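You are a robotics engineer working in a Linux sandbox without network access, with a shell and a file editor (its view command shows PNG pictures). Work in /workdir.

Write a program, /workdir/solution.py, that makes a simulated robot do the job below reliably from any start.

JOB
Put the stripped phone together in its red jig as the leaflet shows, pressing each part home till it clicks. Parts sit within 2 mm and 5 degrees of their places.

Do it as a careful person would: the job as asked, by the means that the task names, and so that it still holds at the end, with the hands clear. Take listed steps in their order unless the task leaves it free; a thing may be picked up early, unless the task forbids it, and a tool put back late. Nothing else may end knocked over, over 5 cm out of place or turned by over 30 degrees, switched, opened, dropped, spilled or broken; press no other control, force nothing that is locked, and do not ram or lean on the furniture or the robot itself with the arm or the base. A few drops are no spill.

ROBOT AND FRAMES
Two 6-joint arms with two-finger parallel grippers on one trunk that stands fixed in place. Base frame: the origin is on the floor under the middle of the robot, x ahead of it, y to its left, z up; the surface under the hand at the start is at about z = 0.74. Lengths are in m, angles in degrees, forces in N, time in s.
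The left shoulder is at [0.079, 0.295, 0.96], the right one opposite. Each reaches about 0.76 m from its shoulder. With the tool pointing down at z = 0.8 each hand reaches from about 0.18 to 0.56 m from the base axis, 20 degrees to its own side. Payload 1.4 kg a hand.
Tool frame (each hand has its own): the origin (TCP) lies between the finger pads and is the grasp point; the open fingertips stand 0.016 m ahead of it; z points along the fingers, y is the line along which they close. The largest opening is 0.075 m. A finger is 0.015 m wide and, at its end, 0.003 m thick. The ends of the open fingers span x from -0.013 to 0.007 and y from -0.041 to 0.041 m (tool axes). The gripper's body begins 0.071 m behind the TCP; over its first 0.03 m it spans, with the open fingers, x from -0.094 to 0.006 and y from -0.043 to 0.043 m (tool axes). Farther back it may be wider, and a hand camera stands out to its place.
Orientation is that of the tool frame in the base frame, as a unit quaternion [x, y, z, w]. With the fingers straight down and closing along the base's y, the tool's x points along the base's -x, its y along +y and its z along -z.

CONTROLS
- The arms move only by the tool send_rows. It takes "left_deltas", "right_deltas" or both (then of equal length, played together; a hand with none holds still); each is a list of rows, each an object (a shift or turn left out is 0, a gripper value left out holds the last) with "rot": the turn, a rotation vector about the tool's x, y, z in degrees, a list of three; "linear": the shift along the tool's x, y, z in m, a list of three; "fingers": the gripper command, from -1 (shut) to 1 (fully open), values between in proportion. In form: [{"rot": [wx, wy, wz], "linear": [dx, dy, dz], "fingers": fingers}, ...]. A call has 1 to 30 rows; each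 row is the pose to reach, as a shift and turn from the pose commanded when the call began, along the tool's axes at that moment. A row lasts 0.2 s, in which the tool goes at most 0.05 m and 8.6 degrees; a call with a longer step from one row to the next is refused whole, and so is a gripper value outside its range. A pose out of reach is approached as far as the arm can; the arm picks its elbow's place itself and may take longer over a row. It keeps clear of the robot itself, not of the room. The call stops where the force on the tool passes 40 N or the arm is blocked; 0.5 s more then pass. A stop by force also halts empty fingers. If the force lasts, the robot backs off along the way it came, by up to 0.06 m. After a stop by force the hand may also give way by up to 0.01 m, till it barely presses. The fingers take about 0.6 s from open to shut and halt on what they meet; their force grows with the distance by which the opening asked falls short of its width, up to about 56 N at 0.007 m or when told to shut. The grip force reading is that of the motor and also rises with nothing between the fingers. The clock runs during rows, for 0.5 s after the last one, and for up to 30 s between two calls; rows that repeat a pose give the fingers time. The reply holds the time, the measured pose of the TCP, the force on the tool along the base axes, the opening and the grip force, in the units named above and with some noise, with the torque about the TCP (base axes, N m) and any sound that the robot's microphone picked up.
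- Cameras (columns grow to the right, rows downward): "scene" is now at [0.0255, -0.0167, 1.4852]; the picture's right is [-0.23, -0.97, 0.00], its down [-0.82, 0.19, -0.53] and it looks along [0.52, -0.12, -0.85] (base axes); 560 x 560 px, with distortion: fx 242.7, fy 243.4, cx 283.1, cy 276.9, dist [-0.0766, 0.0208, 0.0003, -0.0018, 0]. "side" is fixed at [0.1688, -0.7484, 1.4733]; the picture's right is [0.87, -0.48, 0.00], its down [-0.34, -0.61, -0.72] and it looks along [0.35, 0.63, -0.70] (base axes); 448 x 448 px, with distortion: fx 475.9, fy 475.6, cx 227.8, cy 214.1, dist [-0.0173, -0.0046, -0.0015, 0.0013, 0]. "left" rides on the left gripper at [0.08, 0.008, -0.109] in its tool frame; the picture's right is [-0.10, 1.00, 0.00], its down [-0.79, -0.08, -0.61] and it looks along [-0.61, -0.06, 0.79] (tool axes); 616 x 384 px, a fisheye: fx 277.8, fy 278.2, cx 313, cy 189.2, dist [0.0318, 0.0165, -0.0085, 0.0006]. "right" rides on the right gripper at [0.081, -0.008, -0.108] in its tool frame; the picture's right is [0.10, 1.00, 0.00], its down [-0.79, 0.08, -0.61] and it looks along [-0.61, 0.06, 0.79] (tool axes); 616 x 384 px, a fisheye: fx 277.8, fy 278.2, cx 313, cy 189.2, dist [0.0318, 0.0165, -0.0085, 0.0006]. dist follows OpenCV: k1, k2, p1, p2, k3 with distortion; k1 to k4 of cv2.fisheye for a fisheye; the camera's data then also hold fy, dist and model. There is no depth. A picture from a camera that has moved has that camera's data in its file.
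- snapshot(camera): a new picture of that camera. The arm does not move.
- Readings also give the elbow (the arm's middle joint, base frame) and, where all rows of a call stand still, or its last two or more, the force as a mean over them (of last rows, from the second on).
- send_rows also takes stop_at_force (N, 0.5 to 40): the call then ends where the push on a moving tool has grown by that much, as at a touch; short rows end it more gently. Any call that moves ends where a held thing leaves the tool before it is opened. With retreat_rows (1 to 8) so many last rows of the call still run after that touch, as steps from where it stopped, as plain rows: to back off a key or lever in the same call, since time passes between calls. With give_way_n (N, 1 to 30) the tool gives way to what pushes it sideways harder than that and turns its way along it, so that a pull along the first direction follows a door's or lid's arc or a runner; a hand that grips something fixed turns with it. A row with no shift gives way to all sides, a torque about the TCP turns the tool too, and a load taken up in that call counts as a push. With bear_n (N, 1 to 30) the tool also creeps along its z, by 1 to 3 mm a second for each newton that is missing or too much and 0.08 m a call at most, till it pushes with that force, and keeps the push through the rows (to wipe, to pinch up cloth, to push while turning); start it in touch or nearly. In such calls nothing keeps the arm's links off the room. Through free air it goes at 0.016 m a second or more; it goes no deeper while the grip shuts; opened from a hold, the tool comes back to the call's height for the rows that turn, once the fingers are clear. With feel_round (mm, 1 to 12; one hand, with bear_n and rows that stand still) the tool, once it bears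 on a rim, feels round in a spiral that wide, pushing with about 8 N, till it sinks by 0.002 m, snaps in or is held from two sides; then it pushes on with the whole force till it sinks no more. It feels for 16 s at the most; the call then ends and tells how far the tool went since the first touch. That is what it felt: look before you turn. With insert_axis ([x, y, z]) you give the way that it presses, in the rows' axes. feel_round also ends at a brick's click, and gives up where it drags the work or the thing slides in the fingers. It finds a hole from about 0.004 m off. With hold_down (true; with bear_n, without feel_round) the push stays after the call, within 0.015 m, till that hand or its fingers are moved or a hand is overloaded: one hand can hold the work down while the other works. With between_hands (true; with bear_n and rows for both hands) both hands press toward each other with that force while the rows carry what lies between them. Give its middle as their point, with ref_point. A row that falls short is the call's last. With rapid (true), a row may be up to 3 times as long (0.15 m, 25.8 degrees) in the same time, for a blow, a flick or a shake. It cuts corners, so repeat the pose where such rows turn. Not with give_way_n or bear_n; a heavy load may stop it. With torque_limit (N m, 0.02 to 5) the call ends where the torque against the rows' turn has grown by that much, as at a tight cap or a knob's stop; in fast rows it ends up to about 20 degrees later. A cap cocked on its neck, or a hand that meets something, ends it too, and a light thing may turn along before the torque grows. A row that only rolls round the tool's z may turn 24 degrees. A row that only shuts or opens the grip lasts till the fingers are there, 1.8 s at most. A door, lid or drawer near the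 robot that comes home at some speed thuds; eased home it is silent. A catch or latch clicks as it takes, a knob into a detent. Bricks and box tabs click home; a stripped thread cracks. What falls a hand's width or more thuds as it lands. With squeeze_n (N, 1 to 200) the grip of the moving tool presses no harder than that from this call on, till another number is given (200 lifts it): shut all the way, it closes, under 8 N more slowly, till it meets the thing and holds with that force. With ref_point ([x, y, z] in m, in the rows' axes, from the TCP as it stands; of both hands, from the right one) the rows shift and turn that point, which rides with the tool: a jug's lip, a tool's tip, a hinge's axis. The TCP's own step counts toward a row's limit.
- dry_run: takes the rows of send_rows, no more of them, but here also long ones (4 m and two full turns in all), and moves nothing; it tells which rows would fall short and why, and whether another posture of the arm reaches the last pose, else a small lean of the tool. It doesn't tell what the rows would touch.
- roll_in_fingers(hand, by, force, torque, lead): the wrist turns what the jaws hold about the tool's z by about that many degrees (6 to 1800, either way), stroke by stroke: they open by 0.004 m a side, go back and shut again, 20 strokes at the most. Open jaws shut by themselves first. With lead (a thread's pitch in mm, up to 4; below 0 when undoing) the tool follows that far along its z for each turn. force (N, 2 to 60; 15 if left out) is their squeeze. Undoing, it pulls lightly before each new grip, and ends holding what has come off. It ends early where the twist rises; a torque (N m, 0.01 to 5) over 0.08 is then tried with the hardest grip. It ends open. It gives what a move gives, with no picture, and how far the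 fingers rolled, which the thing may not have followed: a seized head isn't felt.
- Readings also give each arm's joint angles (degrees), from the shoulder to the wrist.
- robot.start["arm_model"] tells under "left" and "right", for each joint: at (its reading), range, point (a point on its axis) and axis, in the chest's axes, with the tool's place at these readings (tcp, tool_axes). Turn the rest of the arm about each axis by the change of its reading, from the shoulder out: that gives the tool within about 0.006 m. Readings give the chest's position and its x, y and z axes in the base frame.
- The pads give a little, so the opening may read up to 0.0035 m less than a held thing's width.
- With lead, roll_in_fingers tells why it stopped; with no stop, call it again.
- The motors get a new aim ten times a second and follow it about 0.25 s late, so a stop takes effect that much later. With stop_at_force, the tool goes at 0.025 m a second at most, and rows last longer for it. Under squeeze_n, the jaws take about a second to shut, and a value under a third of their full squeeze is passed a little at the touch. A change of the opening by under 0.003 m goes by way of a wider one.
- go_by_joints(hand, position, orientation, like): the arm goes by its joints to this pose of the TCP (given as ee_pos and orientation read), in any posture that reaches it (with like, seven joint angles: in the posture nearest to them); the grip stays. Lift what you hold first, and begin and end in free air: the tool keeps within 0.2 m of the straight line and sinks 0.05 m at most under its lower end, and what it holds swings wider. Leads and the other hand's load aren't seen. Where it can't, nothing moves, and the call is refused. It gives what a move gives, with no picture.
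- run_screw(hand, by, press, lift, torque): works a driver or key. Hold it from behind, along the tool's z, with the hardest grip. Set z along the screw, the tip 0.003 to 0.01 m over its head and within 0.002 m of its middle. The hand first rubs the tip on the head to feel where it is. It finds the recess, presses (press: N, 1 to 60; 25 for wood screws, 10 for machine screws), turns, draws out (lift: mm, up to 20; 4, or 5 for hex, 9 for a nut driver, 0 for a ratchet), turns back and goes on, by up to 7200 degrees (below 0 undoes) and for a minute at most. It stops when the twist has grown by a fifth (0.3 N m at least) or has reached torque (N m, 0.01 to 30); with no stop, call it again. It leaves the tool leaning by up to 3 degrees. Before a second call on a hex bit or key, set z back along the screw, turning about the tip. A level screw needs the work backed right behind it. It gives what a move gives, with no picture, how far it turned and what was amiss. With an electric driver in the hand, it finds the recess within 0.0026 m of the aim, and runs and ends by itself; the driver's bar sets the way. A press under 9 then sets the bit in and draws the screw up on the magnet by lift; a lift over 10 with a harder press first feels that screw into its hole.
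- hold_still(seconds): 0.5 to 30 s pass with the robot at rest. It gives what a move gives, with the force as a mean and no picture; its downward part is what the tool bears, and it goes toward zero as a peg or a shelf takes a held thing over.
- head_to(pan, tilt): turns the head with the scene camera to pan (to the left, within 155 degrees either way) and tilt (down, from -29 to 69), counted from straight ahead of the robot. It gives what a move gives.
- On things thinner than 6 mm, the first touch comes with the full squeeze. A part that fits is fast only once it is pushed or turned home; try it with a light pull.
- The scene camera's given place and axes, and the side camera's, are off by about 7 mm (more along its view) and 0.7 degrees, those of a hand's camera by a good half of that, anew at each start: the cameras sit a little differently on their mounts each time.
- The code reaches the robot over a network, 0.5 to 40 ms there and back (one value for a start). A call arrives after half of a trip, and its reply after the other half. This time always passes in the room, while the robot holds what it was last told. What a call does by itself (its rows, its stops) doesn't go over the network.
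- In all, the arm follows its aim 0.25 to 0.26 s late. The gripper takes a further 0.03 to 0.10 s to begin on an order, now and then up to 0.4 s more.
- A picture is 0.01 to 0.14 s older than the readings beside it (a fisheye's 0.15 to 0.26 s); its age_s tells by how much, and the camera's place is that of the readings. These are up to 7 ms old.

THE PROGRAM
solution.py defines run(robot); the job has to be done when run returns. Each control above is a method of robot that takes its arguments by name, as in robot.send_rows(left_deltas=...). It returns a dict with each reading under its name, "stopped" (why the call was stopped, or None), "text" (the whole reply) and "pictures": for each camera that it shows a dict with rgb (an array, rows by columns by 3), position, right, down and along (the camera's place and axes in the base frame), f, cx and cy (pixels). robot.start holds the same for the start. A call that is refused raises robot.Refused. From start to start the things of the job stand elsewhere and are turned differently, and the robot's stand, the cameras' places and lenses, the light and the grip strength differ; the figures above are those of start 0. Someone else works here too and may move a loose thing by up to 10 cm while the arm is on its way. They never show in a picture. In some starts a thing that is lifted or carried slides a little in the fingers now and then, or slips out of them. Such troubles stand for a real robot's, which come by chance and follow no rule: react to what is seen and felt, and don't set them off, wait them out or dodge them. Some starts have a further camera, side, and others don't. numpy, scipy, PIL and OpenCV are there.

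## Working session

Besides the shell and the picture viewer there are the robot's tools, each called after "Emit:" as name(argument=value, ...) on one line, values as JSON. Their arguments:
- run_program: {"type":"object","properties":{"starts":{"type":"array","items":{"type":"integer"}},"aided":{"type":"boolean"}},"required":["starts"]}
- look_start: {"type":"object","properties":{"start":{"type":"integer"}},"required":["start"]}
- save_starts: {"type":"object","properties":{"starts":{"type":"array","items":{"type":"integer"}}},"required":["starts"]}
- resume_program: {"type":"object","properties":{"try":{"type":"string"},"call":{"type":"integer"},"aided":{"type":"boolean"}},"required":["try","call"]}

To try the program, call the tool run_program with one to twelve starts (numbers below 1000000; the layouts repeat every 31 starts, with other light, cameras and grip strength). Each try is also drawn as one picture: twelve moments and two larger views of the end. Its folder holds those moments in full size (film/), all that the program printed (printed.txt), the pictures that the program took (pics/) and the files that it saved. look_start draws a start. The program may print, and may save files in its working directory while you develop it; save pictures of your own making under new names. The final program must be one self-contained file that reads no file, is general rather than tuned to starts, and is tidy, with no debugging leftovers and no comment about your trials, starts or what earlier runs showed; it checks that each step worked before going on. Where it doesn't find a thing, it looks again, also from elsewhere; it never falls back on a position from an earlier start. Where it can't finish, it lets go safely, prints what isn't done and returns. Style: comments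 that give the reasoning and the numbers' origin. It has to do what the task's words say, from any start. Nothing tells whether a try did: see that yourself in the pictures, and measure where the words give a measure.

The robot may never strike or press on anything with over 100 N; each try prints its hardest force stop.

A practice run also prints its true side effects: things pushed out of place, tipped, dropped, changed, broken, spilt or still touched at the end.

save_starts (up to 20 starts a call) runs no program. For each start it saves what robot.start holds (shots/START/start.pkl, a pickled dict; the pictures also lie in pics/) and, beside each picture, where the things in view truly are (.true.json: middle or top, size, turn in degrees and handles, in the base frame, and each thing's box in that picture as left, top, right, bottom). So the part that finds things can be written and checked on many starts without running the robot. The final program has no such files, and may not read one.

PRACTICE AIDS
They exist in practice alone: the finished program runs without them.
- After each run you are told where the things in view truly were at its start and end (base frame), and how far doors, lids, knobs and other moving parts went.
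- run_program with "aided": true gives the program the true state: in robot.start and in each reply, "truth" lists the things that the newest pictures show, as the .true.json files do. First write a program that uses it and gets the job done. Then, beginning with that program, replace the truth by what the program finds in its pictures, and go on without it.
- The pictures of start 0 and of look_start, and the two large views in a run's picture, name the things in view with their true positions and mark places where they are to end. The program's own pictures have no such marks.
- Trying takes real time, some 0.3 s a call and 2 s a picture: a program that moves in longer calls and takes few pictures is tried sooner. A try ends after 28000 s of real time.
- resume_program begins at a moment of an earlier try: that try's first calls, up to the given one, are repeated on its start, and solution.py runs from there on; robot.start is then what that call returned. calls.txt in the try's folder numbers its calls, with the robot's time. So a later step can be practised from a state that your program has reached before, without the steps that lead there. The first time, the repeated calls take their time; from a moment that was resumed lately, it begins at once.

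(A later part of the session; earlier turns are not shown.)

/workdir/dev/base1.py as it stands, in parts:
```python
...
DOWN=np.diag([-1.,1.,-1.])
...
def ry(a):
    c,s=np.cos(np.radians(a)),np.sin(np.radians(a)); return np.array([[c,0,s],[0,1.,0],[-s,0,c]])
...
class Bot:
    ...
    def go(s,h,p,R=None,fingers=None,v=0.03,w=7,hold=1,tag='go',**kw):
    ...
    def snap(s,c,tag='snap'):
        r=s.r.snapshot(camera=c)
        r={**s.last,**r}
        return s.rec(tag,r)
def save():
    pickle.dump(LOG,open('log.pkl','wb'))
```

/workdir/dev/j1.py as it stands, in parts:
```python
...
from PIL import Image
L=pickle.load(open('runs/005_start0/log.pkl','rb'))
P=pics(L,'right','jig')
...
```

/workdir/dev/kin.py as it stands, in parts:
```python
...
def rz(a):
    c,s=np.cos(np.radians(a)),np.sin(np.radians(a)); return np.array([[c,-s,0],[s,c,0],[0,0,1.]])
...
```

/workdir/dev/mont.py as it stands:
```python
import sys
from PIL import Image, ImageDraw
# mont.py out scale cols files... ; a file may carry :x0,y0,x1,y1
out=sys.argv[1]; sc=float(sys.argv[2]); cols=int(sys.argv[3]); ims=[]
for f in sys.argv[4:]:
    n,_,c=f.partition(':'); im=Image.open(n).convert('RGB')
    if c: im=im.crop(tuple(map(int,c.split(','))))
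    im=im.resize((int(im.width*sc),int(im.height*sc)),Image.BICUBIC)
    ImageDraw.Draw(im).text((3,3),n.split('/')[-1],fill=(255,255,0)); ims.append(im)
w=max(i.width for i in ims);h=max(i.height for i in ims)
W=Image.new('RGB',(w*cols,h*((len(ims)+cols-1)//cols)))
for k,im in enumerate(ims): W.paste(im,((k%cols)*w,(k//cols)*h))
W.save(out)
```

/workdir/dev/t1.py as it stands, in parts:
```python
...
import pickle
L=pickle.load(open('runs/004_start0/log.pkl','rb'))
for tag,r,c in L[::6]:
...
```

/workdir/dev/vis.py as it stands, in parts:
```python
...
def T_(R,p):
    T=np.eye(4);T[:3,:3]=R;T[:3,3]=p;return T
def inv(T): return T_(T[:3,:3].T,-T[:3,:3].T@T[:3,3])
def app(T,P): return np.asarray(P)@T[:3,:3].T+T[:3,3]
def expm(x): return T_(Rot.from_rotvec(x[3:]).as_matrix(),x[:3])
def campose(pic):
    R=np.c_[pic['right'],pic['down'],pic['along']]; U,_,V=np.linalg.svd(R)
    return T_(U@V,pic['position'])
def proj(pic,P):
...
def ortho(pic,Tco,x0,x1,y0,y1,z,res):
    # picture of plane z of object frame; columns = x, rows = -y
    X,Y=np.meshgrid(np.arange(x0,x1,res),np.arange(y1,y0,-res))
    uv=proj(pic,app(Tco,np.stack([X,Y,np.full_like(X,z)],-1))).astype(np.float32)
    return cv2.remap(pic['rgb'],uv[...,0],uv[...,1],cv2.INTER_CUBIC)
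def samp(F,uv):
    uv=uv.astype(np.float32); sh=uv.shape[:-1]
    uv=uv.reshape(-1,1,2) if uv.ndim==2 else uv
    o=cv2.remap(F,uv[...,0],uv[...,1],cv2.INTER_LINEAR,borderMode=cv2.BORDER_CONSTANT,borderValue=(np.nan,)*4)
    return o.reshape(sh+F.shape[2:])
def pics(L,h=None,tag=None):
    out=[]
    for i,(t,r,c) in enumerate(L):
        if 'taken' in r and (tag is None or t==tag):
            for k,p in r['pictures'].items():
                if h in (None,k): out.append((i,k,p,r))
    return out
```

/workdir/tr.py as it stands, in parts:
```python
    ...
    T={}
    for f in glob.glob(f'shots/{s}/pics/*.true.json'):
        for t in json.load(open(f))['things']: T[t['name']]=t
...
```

View /tmp/a.png

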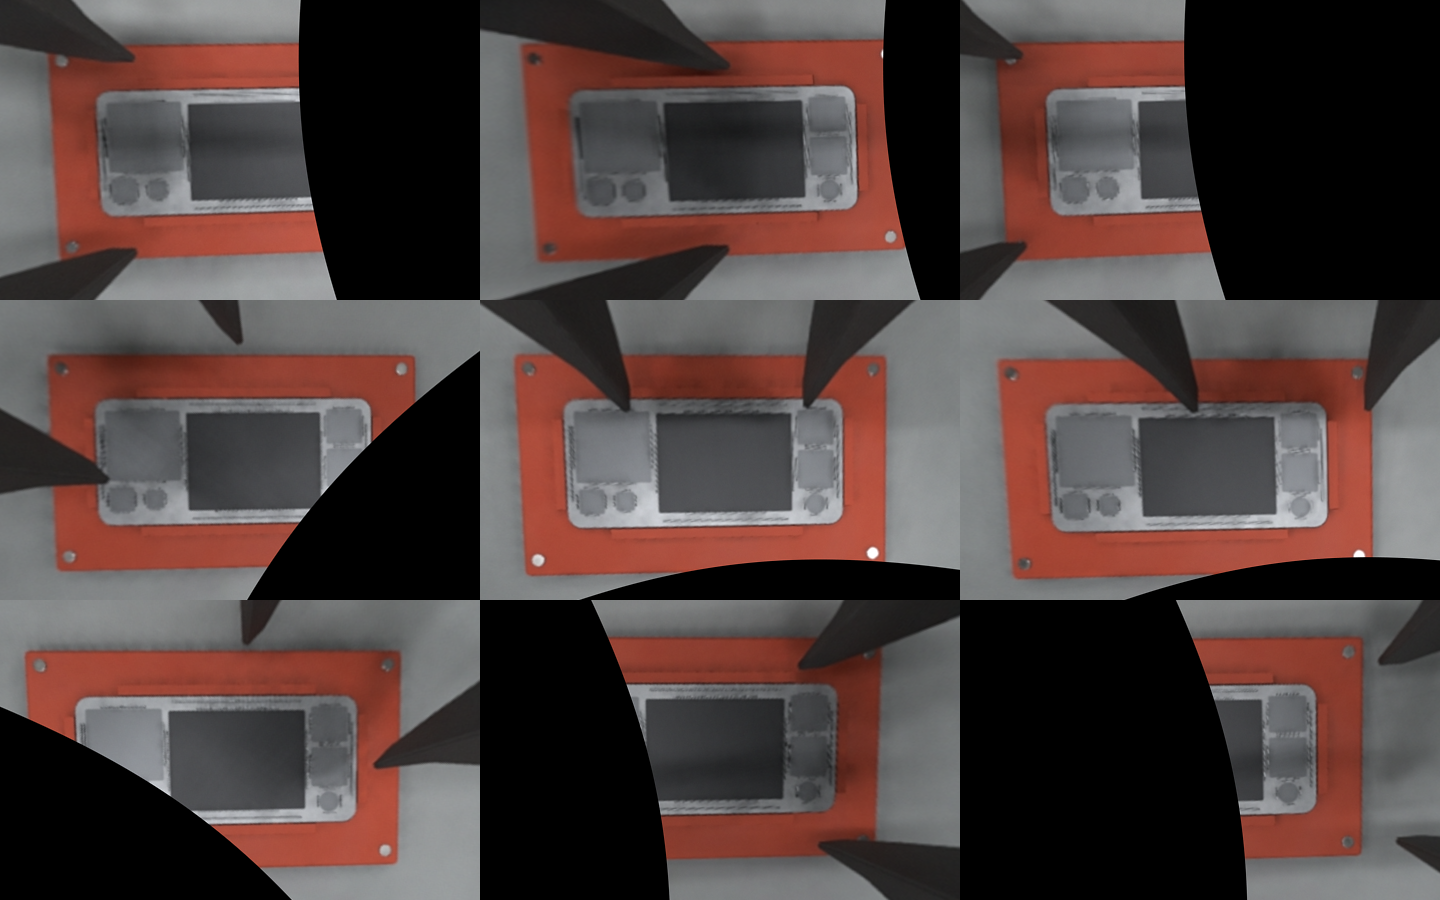

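```bash
cd /workdir; cat >> dev/vis.py <<'E'
from scipy.ndimage import gaussian_filter1d
def seg(a,b,n_out,step):
    a,b=np.array(a,float),np.array(b,float); n=max(2,int(np.linalg.norm(b-a)/step)); t=(np.arange(n)+.5)/n
    return a+t[:,None]*(b-a),np.tile((b-a)/np.linalg.norm(b-a),(n,1)),np.tile(np.array(n_out,float),(n,1))
def edge_find(pic,img,Pc,Tc,Nc,w,rad):
    """offset of the strongest fall of feature w.rgb along the outward normal"""
    uv=proj(pic,Pc); t=proj(pic,Pc+1e-4*Tc)-uv; t/=np.linalg.norm(t,axis=1,keepdims=True)+1e-12
    n=np.c_[t[:,1],-t[:,0]]; n*=np.sign(np.sum(n*(proj(pic,Pc+1e-4*Nc)-uv),1))[:,None]
    s=np.arange(-rad-3,rad+3.01,0.5)
    prof=sum(samp(img,uv[:,None]+s[None,:,None]*n[:,None]+k*t[:,None]) for k in (-1,0,1))/3
    f=np.einsum('nsc,nc->ns',prof,np.broadcast_to(w,(len(uv),3)))
    bad=np.isnan(f).any(1); f=np.nan_to_num(f)
    g=-gaussian_filter1d(f,1.6,axis=1,order=1)*2
    k=np.argmax(g[:,6:-6],1)+6; i=np.arange(len(uv))
    a,b,c=g[i,k-1],g[i,k],g[i,k+1]; den=a-2*b+c
    off=s[k]+0.5*np.clip(0.5*(a-c)/np.where(den<0,den,-1e9),-1,1)
    good=~bad&(b>=a)&(b>=c)
    return uv+off[:,None]*n,n,np.where(good,b,0),prof[i,k-5],prof[i,k+5]
E
cat > dev/j2.py <<'E'
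import sys;sys.path.insert(0,'dev')
from kin import *; from vis import *
import pickle
from PIL import Image
from scipy.optimize import least_squares
np.set_printoptions(precision=3,suppress=True,linewidth=200)
P=pics(pickle.load(open('runs/005_start0/log.pkl','rb')),'right','jig')+pics(pickle.load(open('runs/004_start0/log.pkl','rb')),'right')[:6]
Two=T_(rz(-90),[0.478,-0.14,0.74])
names='a b h sa sb sr sz px0 px1 py0 py1 pz cz bias'.split()
m0=np.array([90,53,8,84,47,2.7,8.5,-23,43.5,-24,24,11,11,0])*1e-3
def model(m,cam):
    a,b,h,sa,sb,sr,sz,px0,px1,py0,py1,pz,cz,_=m; S=[];K=[]
    def add(s,k): S.append(s);K.append(np.full(len(s[0]),k))
    def sg(p,q,n,N):
        p,q=np.array(p),np.array(q);t=(np.arange(N)+.5)/N
        return p+t[:,None]*(q-p),np.tile((q-p)/np.linalg.norm(q-p),(N,1)),np.tile(np.array(n,float),(N,1))
    for s in (-1,1):
        z=0 if s*cam[1]>0.053 else h; add(sg([-a+.004,s*b,z],[a-.004,s*b,z],[0,s,0],60),0)
        z=0 if s*cam[0]>0.09 else h; add(sg([s*a,-b+.004,z],[s*a,b-.004,z],[s,0,0],36),0)
        for u in (-1,1):
            t=np.arange(12)/12*2*np.pi; d=np.c_[np.cos(t),np.sin(t),0*t]
            add((np.array([s*sa,u*sb,sz])+sr*d,np.c_[-d[:,1],d[:,0],0*t],-d),1)
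        add(sg([-.06,s*.031,cz],[.06,s*.031,cz],[0,-s,0],40),2); add(sg([s*.068,-.023,cz],[s*.068,.023,cz],[-s,0,0],16),2)
    add(sg([px0+.002,py0,pz],[px1-.002,py0,pz],[0,1,0],24),3);add(sg([px0+.002,py1,pz],[px1-.002,py1,pz],[0,-1,0],24),3)
    add(sg([px0,py0+.002,pz],[px0,py1-.002,pz],[1,0,0],18),3);add(sg([px1,py0+.002,pz],[px1,py1-.002,pz],[-1,0,0],18),3)
    return [np.vstack(x) for x in zip(*S)]+[np.concatenate(K)]
Wt=np.array([[1,-1,0],[1,-1,0],[-.2,-.4,-.4],[.33,.33,.33]])
def meas(p,T,m,rad,kinds):
    cam=inv(T)[:3,3]; X,Tt,N,K=model(m,cam)
    w=Wt[K].copy(); w[K==2]=[0,-1,0]
    q,n,g,ci,co=edge_find(p,p['rgb'].astype(np.float32),app(T,X),Tt@T[:3,:3].T,N@T[:3,:3].T,w,rad)
    ok=(g>6)&np.isin(K,kinds)&((co[:,1]>55)|(K==3))&((ci[:,1]>80)|(K!=3))
    return cam,ok,q,n,K
def res(p,T,m,M):
    cam,ok,q,n,K=M; X=model(m,cam)[0]
    return (np.sum((proj(p,app(T,X))-q)*n,1)+m[-1]*1e3*(K<2))[ok]
Ts=[]
for i,h,p,r in P:
    T=inv(campose(p))@Two
    for rad,k in [(28,[0]),(20,[0]),(10,[0]),(5,[0,1,3]),(3,[0,1,3])]:
        M=meas(p,T,m0,rad,k)
        x=least_squares(lambda x:np.r_[res(p,T@expm(x),m0,M),x[:3]*30,x[3:]*10],np.zeros(6),loss='soft_l1',f_scale=rad/10).x; T=T@expm(x)
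    Ts.append(T)
m=m0.copy()
for it in range(3):
    Ms=[meas(p[2],T,m,2.5,[0,1,2,3]) for p,T in zip(P,Ts)]
    def f(x):
        mm=m+x[:len(m)]*1e-3; mm[0]=0.09; mm[-1]=0
        return np.concatenate([res(p[2],T@expm(x[len(m)+6*k:][:6]),mm,M)*np.where(M[4][M[1]]==2,.3,1) for k,(p,T,M) in enumerate(zip(P,Ts,Ms))]+[x[:len(m)]*0.05,[(mm[2]-0.008)*3e3]])
    s=least_squares(f,np.zeros(len(m)+6*len(P)),loss='soft_l1',f_scale=.3)
    m=m+s.x[:len(m)]*1e-3; Ts=[T@expm(s.x[len(m)+6*k:][:6]) for k,T in enumerate(Ts)]
    print(dict(zip(names,np.round(m*1e3,2).tolist())))
for p,T,M in zip(P,Ts,Ms):
    r=res(p[2],T,m,M);K=M[4][M[1]]
    E=inv(campose(p[2]))@Two@inv(T)
    print([ (int((K==k).sum()),round(float(r[K==k].mean()),2),round(float(r[K==k].std()),2)) for k in range(4) if (K==k).any()],'cam err',(Two@inv(T))[:3,3]*1e3-p[2]['position']*1e3,np.degrees(Rot.from_matrix((Two@inv(T))[:3,:3]@campose(p[2])[:3,:3].T).as_rotvec()))
pickle.dump((P,Ts,m),open('/tmp/jig.pkl','wb'))
o=[ortho(p[2],T,-0.08,0.08,-0.04,0.04,m[11],0.0001).astype(float) for p,T in zip(P,Ts)]
o=np.array(o); o[o.sum(-1)<120]=np.nan
a=np.nan_to_num(np.nanmedian(o,0)).astype(np.uint8)
for x in range(0,1600,100): a[:12,x]=255;a[-12:,x]=255
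for y in range(0,800,100): a[y,:12]=255;a[y,-12:]=255
Image.fromarray(a).save('/tmp/a.png')
E
python3 dev/j2.py 2>&1 | grep -v -i warn
```

```text
{'a': 90.0, 'b': 52.69, 'h': 6.11, 'sa': 82.83, 'sb': 45.44, 'sr': 2.74, 'sz': 7.26, 'px0': -23.67, 'px1': 41.53, 'py0': -23.71, 'py1': 23.7, 'pz': 9.28, 'cz': 6.83, 'bias': -0.0}
{'a': 90.0, 'b': 52.69, 'h': 5.95, 'sa': 82.8, 'sb': 45.38, 'sr': 2.85, 'sz': 7.17, 'px0': -23.67, 'px1': 41.5, 'py0': -23.71, 'py1': 23.69, 'pz': 9.18, 'cz': 6.66, 'bias': -0.0}
{'a': 90.0, 'b': 52.69, 'h': 5.9, 'sa': 82.79, 'sb': 45.37, 'sr': 2.85, 'sz': 7.14, 'px0': -23.66, 'px1': 41.49, 'py0': -23.71, 'py1': 23.68, 'pz': 9.16, 'cz': 6.6, 'bias': -0.0}
[(98, -0.03, 0.11), (21, -0.1, 0.2), (78, -0.53, 0.39), (60, 0.13, 0.58)] cam err [ 6.706  5.088 -1.686] [-2.185  2.624 -1.23 ]
[(112, -0.01, 0.13), (21, 0.01, 0.25), (100, -0.53, 0.89), (75, 0.16, 0.52)] cam err [ 5.836  5.95  -2.93 ] [-1.939  2.997 -1.267]
[(93, -0.02, 0.1), (5, 0.15, 0.13), (56, -0.7, 0.34), (36, 0.09, 0.4)] cam err [ 6.118  0.831 -4.22 ] [-2.755  2.67  -1.43 ]
[(125, -0.02, 0.08), (36, -0.02, 0.23), (86, -0.53, 0.69), (78, 0.03, 0.27)] cam err [10.611  4.239 -0.364] [-2.011  1.924 -0.917]
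[(133, -0.01, 0.16), (45, 0.07, 0.27), (108, -0.82, 1.05), (78, 0.19, 0.58)] cam err [13.546 -0.134 -1.606] [-2.184  2.412 -1.238]
[(142, -0.03, 0.13), (40, -0.06, 0.23), (110, -0.79, 1.24), (82, 0.11, 0.64)] cam err [14.543  1.486  0.221] [-1.787  2.585 -1.324]
[(122, 0.01, 0.09), (36, 0.07, 0.21), (80, -0.45, 0.72), (76, 0.05, 0.43)] cam err [14.029 -5.12  -4.149] [-2.055  3.05  -1.196]
[(97, -0.03, 0.09), (71, -0.41, 0.52), (61, 0.03, 0.44)] cam err [ 9.016 -8.324 -7.926] [-1.952  3.342 -0.769]
[(80, -0.02, 0.07), (24, 0.03, 0.12), (40, -0.9, 0.38), (29, 0.13, 0.57)] cam err [ 9.483 -7.817 -7.275] [-1.312  3.569 -1.212]
[(183, -0.04, 0.09), (46, -0.1, 0.15), (112, -0.7, 0.73), (84, -0.01, 0.22)] cam err [14.651 -0.043 -3.023] [-2.188  2.249 -1.282]
[] cam err [  89.682   34.451 -117.203] [-4.233  7.794 13.316]
[(1, -0.0, 0.0)] cam err [ 91.597 -13.48  -22.563] [-0.265  4.27  -0.788]
[(122, 0.02, 0.1), (30, 0.06, 0.25), (77, -0.29, 0.69), (65, 0.17, 0.66)] cam err [ 2.379 -5.936 -9.183] [-1.712  1.87  -1.583]
[(173, 0.02, 0.15), (48, -0.09, 0.28), (104, -0.85, 1.34), (70, 0.23, 0.52)] cam err [24.69   3.858  3.989] [-1.337  0.209 -1.314]
[] cam err [-1.197  1.359 -1.158] [-0.043  0.054 -0.043]
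```

View /tmp/a.png

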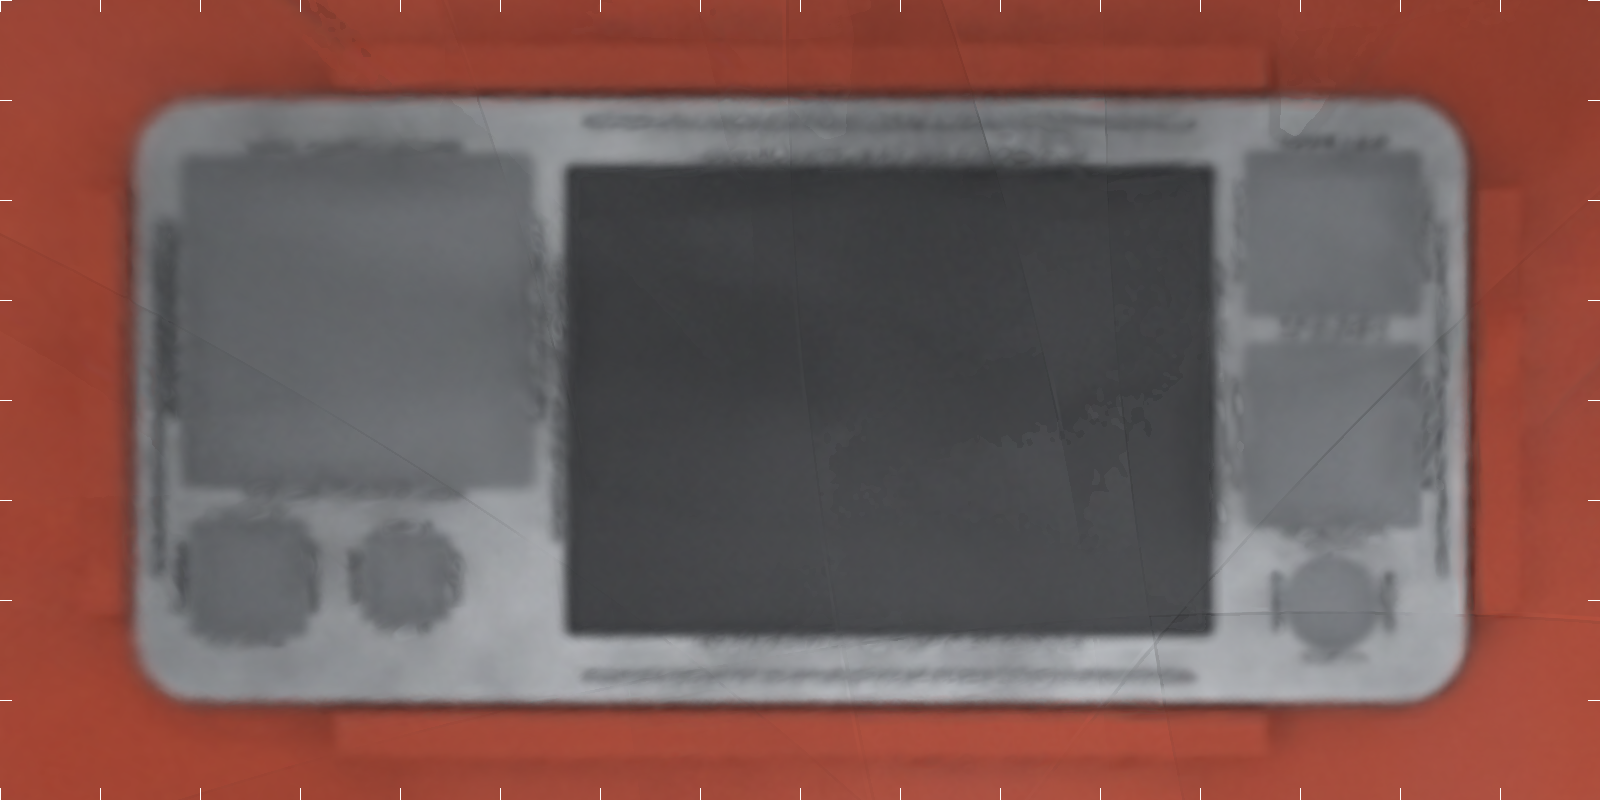

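```bash
cd /workdir; cat dev/base1.py - > solution.py <<'E'
def run(robot):
    b=Bot(robot)
    try:
        T={t['name']:t for t in robot.start['truth']}
        s=np.array([0.46,0.102,0.753]); Rs=rz(30)
        b.go('right',[0.35,-0.3,0.9],DOWN)
        b.go('left',s+[0,0,0.1],DOWN)
        for yaw,offs in [(30,[(-0.03,0.0),(0.03,0),(0.06,0.04),(0.0,0.06),(-0.0,-0.05),(0.08,0.02)]),(-60,[(0,0),(-0.06,0),(0.06,0),(0.06,-0.06),(0,-0.06),(-0.06,-0.06)]),(-120,[(0,0),(-0.06,0),(-0.06,-0.06),(0,0.06),(0.05,0.05)])]:
            for o in offs:
                if b.go('left',s+Rs@[o[0],o[1],0.04],rz(yaw)@DOWN): b.snap('left','small')
        # low side looks at the parts
        b.go('left',s+[0,0,0.06],rz(-30)@DOWN)
        for o in [(-0.03,0),(0.0,0.0),(0.0,0.06),(0,-0.06)]:
            if b.go('left',s+Rs@[o[0],o[1],0.035],rz(-15)@ry(-30)@DOWN): b.snap('left','small')
        b.go('left',[0.3,0.3,0.9],DOWN)
        s=np.array([0.412,-0.392,0.753]); Rs=rz(9)
        b.go('right',s+[0,0,0.1],DOWN)
        for yaw,offs in [(9,[(-0.05,0.05),(-0.05,-0.06),(0.03,0),(0.07,0.0),(0,0.04),(0,-0.04)]),(80,[(-0.09,0),(-0.09,0.08),(0,0),(0,0.07),(0.09,0),(0.09,0.06)]),(-81,[(0.09,0),(0.09,-0.06),(0,0),(0,-0.06),(-0.09,0),(-0.09,-0.08)])]:
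            for o in offs:
                if b.go('right',s+Rs@[o[0],o[1],0.04],rz(yaw)@DOWN): b.snap('right','large')
        b.go('right',s+[0,0,0.06],rz(0)@DOWN)
        for o in [(-0.06,0),(0.0,0.0),(0.09,0.0)]:
            if b.go('right',s+Rs@[o[0],o[1],0.035],rz(9)@ry(-32)@DOWN): b.snap('right','large')
        b.go('right',s+[0,0,0.1],DOWN)
    finally:
        save()
E
cd runs/005_start0/pics; python3 - <<'E'
from PIL import Image
import numpy as np
def g(f,c,s): 
    a=np.array(Image.open(f).crop(c).resize(((c[2]-c[0])*s,(c[3]-c[1])*s),Image.BICUBIC)).astype(float)
    return np.clip((a/255)**0.5*300,0,255).astype(np.uint8)
Image.fromarray(np.hstack([g('037_left.png',(295,130,395,260),5),g('025_right.png',(270,130,370,260),5),g('030_right.png',(270,130,370,260),5)])).save('/tmp/a.png')
E
```

```text
(no output)
```

Emit:
run_program(starts=[4], aided=true)

```text
start 4: the program ran to its end; ended at 84 s after 87 calls; force stops 0; side effects: none; picture: runs/008_start4/film.png
truly, at the start (base frame, m): main camera middle [0.406, 0.071, 0.755], turned -60.0 degrees; green main board middle [0.422, 0.152, 0.755], turned -60.0 degrees; copper shield middle [0.54, 0.077, 0.754], turned -60.0 degrees; vibration motor middle [0.375, 0.124, 0.755], turned -60.0 degrees; blue charging board middle [0.484, 0.045, 0.754], turned -60.0 degrees; black loudspeaker middle [0.477, 0.184, 0.755], turned -60.0 degrees; white phone battery middle [0.313, -0.355, 0.755], turned -81.0 degrees; orange flex strip middle [0.329, -0.46, 0.754], turned -81.0 degrees; black board cover middle [0.507, 0.129, 0.756], turned -60.0 degrees; silver inner frame middle [0.408, -0.393, 0.756], turned -81.0 degrees; grey back panel middle [0.503, -0.379, 0.754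], turned -81.0 degrees; twin lens bezel middle [0.453, 0.098, 0.754], turned -60.0 degrees; bare chassis middle [0.478, -0.14, 0.75], turned -90.0 degrees; small parts rest middle [0.46, 0.102, 0.746], turned -60.0 degrees; large parts rest middle [0.412, -0.392, 0.746], turned -81.0 degrees; orange plug middle [0.379, 0.523, 0.745], turned -90.0 degrees
truly, at the end (base frame, m): main camera middle [0.406, 0.071, 0.755], turned -60.0 degrees; macro camera middle [0.438, 0.017, 0.755], turned -60.0 degrees; green main board middle [0.422, 0.152, 0.755], turned -60.0 degrees; copper shield middle [0.54, 0.077, 0.754], turned -60.0 degrees; vibration motor middle [0.375, 0.124, 0.755], turned -60.0 degrees; blue charging board middle [0.484, 0.045, 0.754], turned -60.0 degrees; black loudspeaker middle [0.477, 0.184, 0.755], turned -60.0 degrees; white phone battery middle [0.313, -0.355, 0.755], turned -81.0 degrees; orange flex strip middle [0.329, -0.46, 0.754], turned -81.0 degrees; black board cover middle [0.507, 0.129, 0.756], turned -60.0 degrees; silver inner frame middle [0.408, -0.393, 0.756], turned -81.0 degrees; grey back panel middle [0.503, -0.379, 0.754], turned -81.0 degrees; twin lens bezel middle [0.453, 0.098, 0.754], turned -60.0 degrees; large parts rest middle [0.412, -0.392, 0.746], turned -81.0 degrees; bare chassis middle [0.478, -0.14, 0.75], turned -90.0 degrees; orange plug middle [0.379, 0.523, 0.745], turned -90.0 degrees
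48 go right t 48.2 p [ 440.6 -390.   794.1] err [-1.  -2.7  1.1] deg [-0.3 -0.5 -0.2] F [-3.5, 0.3, -0.1] w 0.075 0.1  
50 go right t 49.4 p [ 480.9 -384.4  794.8] err [-0.2 -3.4  1.8] deg [-0.3 -0.5 -0.2] F [-5.4, 0.8, 0.3] w 0.075 0.2  
52 go right t 50.8 p [ 405.  -355.1  788. ] err [-0.7 -2.6 -5. ] deg [-0.1  0.7 -0.2] F [2.2, -1.1, -1.2] w 0.075 0.1  
54 go right t 52.1 p [ 416.8 -430.6  794.9] err [-1.5  0.9  1.9] deg [-0.3 -0.3 -0.2] F [-2.0, 0.6, 0.7] w 0.075 0.1  
56 go right t 55.1 p [ 321.3 -408.   791.1] err [-1.8 -1.9 -1.9] deg [-0.1  0.8 -0.7] F [2.3, -0.7, -0.6] w 0.075 0.0  
58 go right t 56.5 p [ 308.2 -329.3  791.5] err [-2.4 -2.2 -1.5] deg [-0.1  0.7 -0.2] F [1.0, -0.6, -1.5] w 0.075 0.0  
60 go right t 58.3 p [ 411.3 -390.9  794.2] err [-0.7  1.1  1.2] deg [-0.3 -0.2 -0.2] F [-2.0, 0.4, 0.5] w 0.075 0.1  
62 go right t 59.6 p [ 400.2 -325.2  790.2] err [-0.8 -2.3 -2.8] deg [-0.1  0.8 -0.2] F [1.8, -0.9, -0.4] w 0.075 0.0  
64 go right t 61.2 p [ 500.3 -375.6  797.2] err [-0.6  2.3  4.2] deg [-0.2 -0.5 -0.1] F [-3.0, 1.0, 0.2] w 0.075 0.1  
66 go right t 62.4 p [ 491.3 -321.8  788.4] err [-0.2 -3.1 -4.6] deg [-0.1  0.7  0.1] F [2.0, 0.0, 0.0] w 0.075 0.1  
68 go right t 67.8 p [ 500.5 -375.5  788.1] err [-0.4  2.4 -4.9] deg [-0.1  0.6  0.7] F [4.6, -1.7, -1.0] w 0.075 0.1  
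70 go right t 68.9 p [ 509.6 -436.2  796. ] err [-0.7  1.   3. ] deg [-0.5 -0.4 -0.1] F [-4.7, 2.2, 0.3] w 0.075 0.0  
72 go right t 70.5 p [ 411.4 -393.6  790.7] err [-0.6 -1.6 -2.3] deg [-0.1  0.6 -0.1] F [2.0, -1.5, -0.8] w 0.075 0.0  
74 go right t 71.9 p [ 421.7 -450.4  795.8] err [0.3 0.9 2.8] deg [-0.5 -0.3  0.1] F [-2.1, 0.6, 0.9] w 0.075 0.1  
76 go right t 73.5 p [ 323.2 -406.8  791.6] err [ 0.1 -0.7 -1.4] deg [0.  0.6 0.1] F [1.7, -0.5, -0.5] w 0.075 0.0  
78 go right t 74.8 p [ 334.3 -483.9  793.8] err [-1.3  1.2  0.8] deg [-0.6 -0.1  0. ] F [-1.0, 2.1, 0.5] w 0.075 0.0  
80 go right t 78.0 p [ 409.7 -392.7  814.1] err [-2.3 -0.7  1.1] deg [-0.1 -0.3 -0.7] F [-3.5, -0.3, -0.1] w 0.075 0.1  
81 go right t 79.7 p [ 352.  -400.8  785. ] err [-0.7  0.6 -3. ] deg [ 0.   1.1 -0.6] F [2.7, 0.1, -0.2] w 0.075 0.0  
83 go right t 80.9 p [ 410.4 -393.4  789.8] err [-1.6 -1.4  1.8] deg [-0.1 -0.5  0.2] F [-2.4, 1.8, 0.6] w 0.075 0.1  
85 go right t 82.5 p [ 499.6 -379.8  790.2] err [-1.3 -1.9  2.2] deg [ 0.  -0.6  0.2] F [-3.0, -0.1, 0.3] w 0.075 0.1  
87 go right t 84.2 p [ 413.1 -389.8  854.8] err [1.1 2.2 1.8] deg [ 0.3 -0.5  0.3] F [-2.7, 0.3, 0.4] w 0.075 0.1
```

View /tmp/a.png

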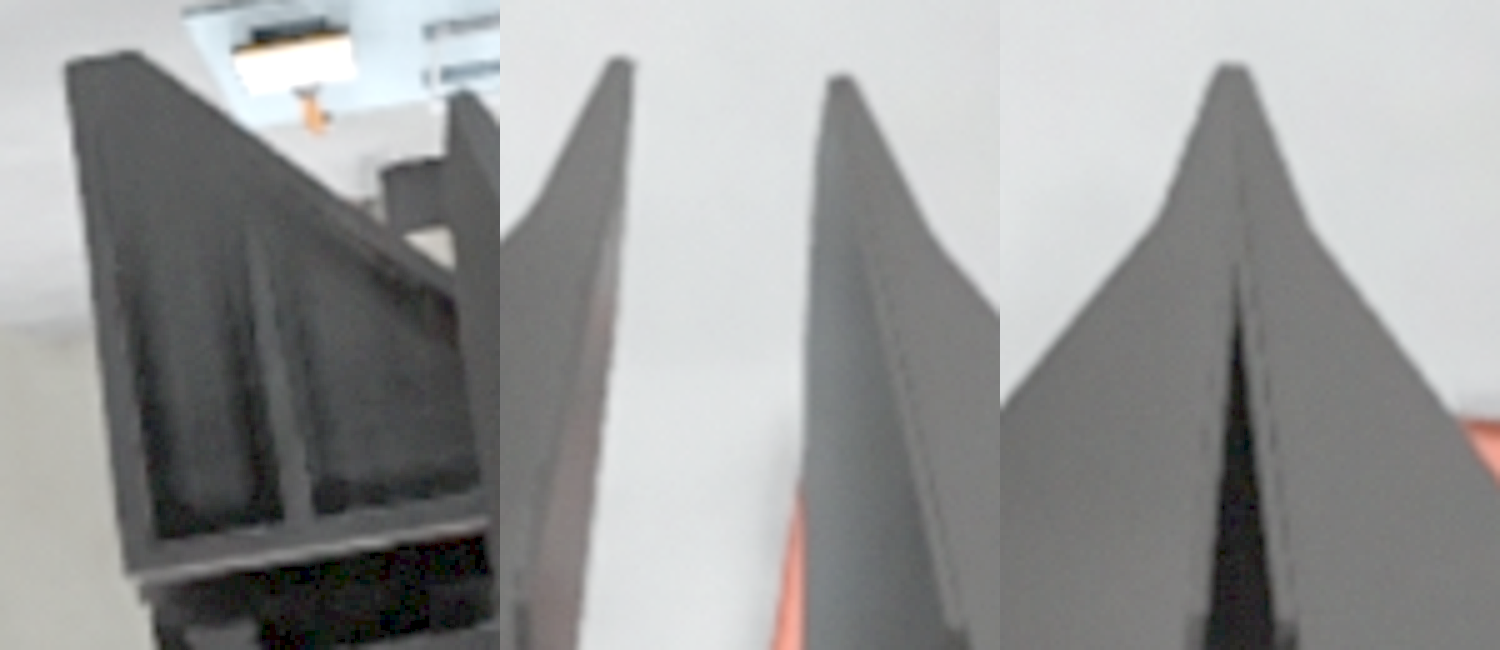

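```bash
cd /workdir; cat > dev/r1.py <<'E'
import sys;sys.path.insert(0,'dev')
from kin import *; from vis import *
import pickle,json,glob
from PIL import Image
from scipy.optimize import least_squares
np.set_printoptions(precision=2,suppress=True,linewidth=200)
# part places in the rests' frames, from all starts
acc={}
for s in range(31):
    T={}
    for f in glob.glob(f'shots/{s}/pics/*.true.json'):
        for t in json.load(open(f))['things']: T[t['name']]=t
    for rest,names in [('small parts rest',['main camera','macro camera','vibration motor','green main board','twin lens bezel','blue charging board','black loudspeaker','black board cover','copper shield']),('large parts rest',['white phone battery','orange flex strip','silver inner frame','grey back panel'])]:
        if rest in T:
            for n in names:
                if n in T: acc.setdefault(n,[]).append(np.r_[(rz(-T[rest]['yaw'])@(np.array(T[n]['centre'])-T[rest]['centre']))[:2]*1e3,T[n]['yaw']-T[rest]['yaw']])
for n,v in acc.items(): print(n,len(v),np.mean(v,0),np.std(v,0))
L=pickle.load(open('runs/008_start4/log.pkl','rb'))
out={}
for tag,c,yaw,(a,b) in [('small',[0.46,0.102],-60,(0.092,0.095)),('large',[0.412,-0.392],-81,(0.102,0.131))]:
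    P=pics(L,None,tag); Two=T_(rz(yaw),[*c,0.74]); Ts=[]
    S=[seg([-a+.003,s*b,0.001],[a-.003,s*b,0.001],[0,s,0],.003) for s in (-1,1)]+[seg([s*a,-b+.003,0.001],[s*a,b-.003,0.001],[s,0,0],.003) for s in (-1,1)]
    X,Tt,N=[np.vstack(x) for x in zip(*S)]; K=np.concatenate([np.full(len(s[0]),k) for k,s in enumerate(S)])
    for i,h,p,r in P:
        T=inv(campose(p))@Two; img=p['rgb'].astype(np.float32)
        for rad in (30,20,10,5,3):
            q,n,g,ci,co=edge_find(p,img,app(T,X),Tt@T[:3,:3].T,N@T[:3,:3].T,np.array([-1,0,1.]),rad)
            ok=(g>3)&(co[:,1]>70)&(ci[:,1]>90)
            f=lambda x:np.sum((proj(p,app(T@expm(x),X))-q)*n,1)[ok]
            x=least_squares(lambda x:np.r_[f(x),x[:3]*30,x[3:]*10],np.zeros(6),loss='cauchy',f_scale=rad/10).x; rr=f(x);T=T@expm(x)
        print(tag,i,np.bincount(K[ok],minlength=4),round(np.median(abs(rr)),2),(Two@inv(T))[:3,3]*1e3-p['position']*1e3,np.degrees(Rot.from_matrix((Two@inv(T))[:3,:3]@campose(p)[:3,:3].T).as_rotvec()))
        Ts.append(T)
    out[tag]=(P,Ts)
pickle.dump(out,open('/tmp/rest.pkl','wb'))
E
python3 dev/r1.py; cd runs/008_start4/pics; ls *left.png | tr '\n' ' '; python3 /workdir/dev/mont.py /tmp/a.png 2.5 1 $(ls 0*left.png | tail -3 | sed 's/$/:0,30,616,230/')
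```

```text
main camera 31 [ -0.08 -62.06   0.  ] [0.49 0.37 0.  ]
macro camera 20 [ 61.82 -62.08   0.  ] [0.55 0.5  0.  ]
green main board 31 [-62.09  -7.93   0.  ] [0.41 0.41 0.  ]
twin lens bezel 31 [-0.02 -7.97  0.  ] [0.37 0.37 0.  ]
blue charging board 31 [61.93 -8.11  0.  ] [0.45 0.57 0.  ]
black loudspeaker 31 [-61.93  56.04   0.  ] [0.55 0.48 0.  ]
black board cover 31 [-0.01 54.    0.  ] [0.52 0.32 0.  ]
copper shield 31 [62.08 55.9   0.  ] [0.52 0.55 0.  ]
vibration motor 21 [-62.18 -61.99   0.  ] [0.51 0.51 0.  ]
white phone battery 18 [-52.14 -91.9    0.  ] [0.55 0.41 0.  ]
orange flex strip 18 [ 53.89 -92.16   0.  ] [0.58 0.56 0.  ]
silver inner frame 18 [ 0.19 -4.04  0.  ] [0.37 0.39 0.  ]
grey back panel 18 [ 0.33 91.89  0.  ] [0.64 0.4  0.  ]
small 4 [59 30 42 36] 0.09 [-9.7   0.95  1.92] [-0.89 -1.66 -2.01]
small 6 [ 0 24 50 53] 0.05 [-11.07  -1.     1.82] [-0.69 -1.91 -2.24]
small 8 [ 0 38 34 55] 0.07 [-10.14  -0.47   1.63] [-0.51 -1.78 -2.25]
small 10 [34 25 58 61] 0.06 [-9.96  0.81  2.15] [-0.56 -1.84 -1.99]
small 12 [ 0 33 60 61] 0.07 [-10.01   0.4    2.26] [-0.86 -1.83 -2.02]
small 14 [ 0 53 33 45] 0.06 [-10.5   -0.85   1.56] [-0.49 -1.84 -2.17]
small 16 [46 52 18 39] 0.06 [-1.26  5.06 -0.18] [-0.75 -1.78 -1.64]
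small 18 [59 44  0 41] 0.07 [-2.38  4.78  0.29] [-1.   -1.88 -2.07]
small 20 [59 54 27 38] 0.07 [-3.14  2.9   1.06] [-0.68 -2.39 -2.18]
small 22 [40 25  0 54] 0.08 [-2.37  3.87 -0.43] [-0.96 -1.89 -2.04]
small 24 [46 23 48 45] 0.08 [ 1.33 -0.69  5.07] [-1.29 -2.26 -1.96]
small 26 [54  0 30 53] 0.07 [1.98 0.36 4.52] [-1.41 -2.09 -2.05]
small 28 [59  0 26 47] 0.06 [2.21 1.13 4.29] [-1.55 -2.14 -1.92]
small 30 [46 44 38 41] 0.08 [ 2.16 -1.18  5.89] [-1.1  -2.23 -2.26]
small 32 [32 59 39 27] 0.08 [ 1.64 -1.17  6.21] [-1.09 -2.58 -2.25]
small 35 [45 40 43 39] 0.09 [-8.53  4.84 -0.05] [ 0.02 -1.69 -2.  ]
small 37 [38 43 31 45] 0.08 [-10.33   2.96   0.01] [ 0.25 -2.2  -1.97]
small 39 [59 37 38 35] 0.12 [-9.34  2.42  0.51] [ 0.57 -2.18 -1.97]
small 41 [19 42 17 61] 0.07 [-9.61  5.22 -0.21] [ 0.03 -1.98 -1.83]
large 45 [ 0  9 68 61] 0.07 [ 2.88  2.85 -1.32] [-1.39 -1.25  0.31]
large 47 [45  0 45 63] 0.13 [ 15.86 -25.94 -17.25] [8.11 4.08 0.28]
large 49 [ 0  0 55 48] 0.08 [-3.59 -3.46  0.04] [ 0.02 -1.2   0.59]
large 51 [ 0  1 54 45] 0.07 [ 0.98 -1.77  0.  ] [-0.12 -1.02  0.53]
large 53 [ 0  9 49 62] 0.08 [ 1.54 -0.9  -0.09] [-0.49 -1.22  0.54]
large 55 [ 0 10 67 36] 0.07 [ 2.56  0.47 -0.29] [-0.47 -1.06  0.84]
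large 57 [27 10 38 54] 0.22 [13.07 14.44 17.07] [-3.69  2.4  -0.19]
large 59 [24  9 66  0] 0.07 [0.61 1.5  2.09] [ 0.05 -1.29  0.54]
large 61 [53 10 53 18] 0.16 [14.46  4.98  4.37] [-0.02  1.63  0.18]
large 63 [32 10 55  0] 0.09 [-0.18  2.98  2.42] [-0.28 -1.35  0.42]
large 65 [24 53 66  0] 0.11 [1.   7.18 3.27] [-0.53 -1.27  0.68]
large 67 [14 23  4  0] 0.06 [  68.84  -39.43 -160.  ] [52.3  16.04 15.52]
large 69 [26 48  6 55] 0.09 [-15.13  23.07  20.51] [-0.23 -0.89  1.31]
large 71 [16 47  0 76] 0.1 [-13.06  17.34  22.63] [-0.81 -1.13  0.66]
large 73 [58 11  6 42] 0.07 [-4.08 -2.19 -0.39] [-0.6  -1.07  0.52]
large 75 [39  9  0 63] 0.11 [-8.08  1.13 -2.5 ] [-1.36 -1.89  1.36]
large 77 [41 18 38 47] 0.09 [-3.67 -1.18 -0.63] [-0.75 -0.9   0.79]
large 79 [23  9  0 73] 0.09 [-4.47 -1.56 -3.65] [-1.1  -1.32  0.97]
large 82 [ 0 13 45 36] 0.32 [-18.32 -33.58   3.68] [ 9.79  3.45 -1.64]
large 84 [ 6  9 41 80] 0.09 [-69.53  34.48  -3.14] [-13.68  -3.2    0.43]
large 86 [ 0 15 47 35] 0.06 [-2.94 -1.65  2.44] [-0.36 -1.01  0.27]
000_left.png 005_left.png 007_left.png 009_left.png 012_left.png 014_left.png 016_left.png 019_left.png 021_left.png 023_left.png 025_left.png 028_left.png 030_left.png 032_left.png 034_left.png 037_left.png 041_left.png 043_left.png 045_left.png 047_left.png 
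```

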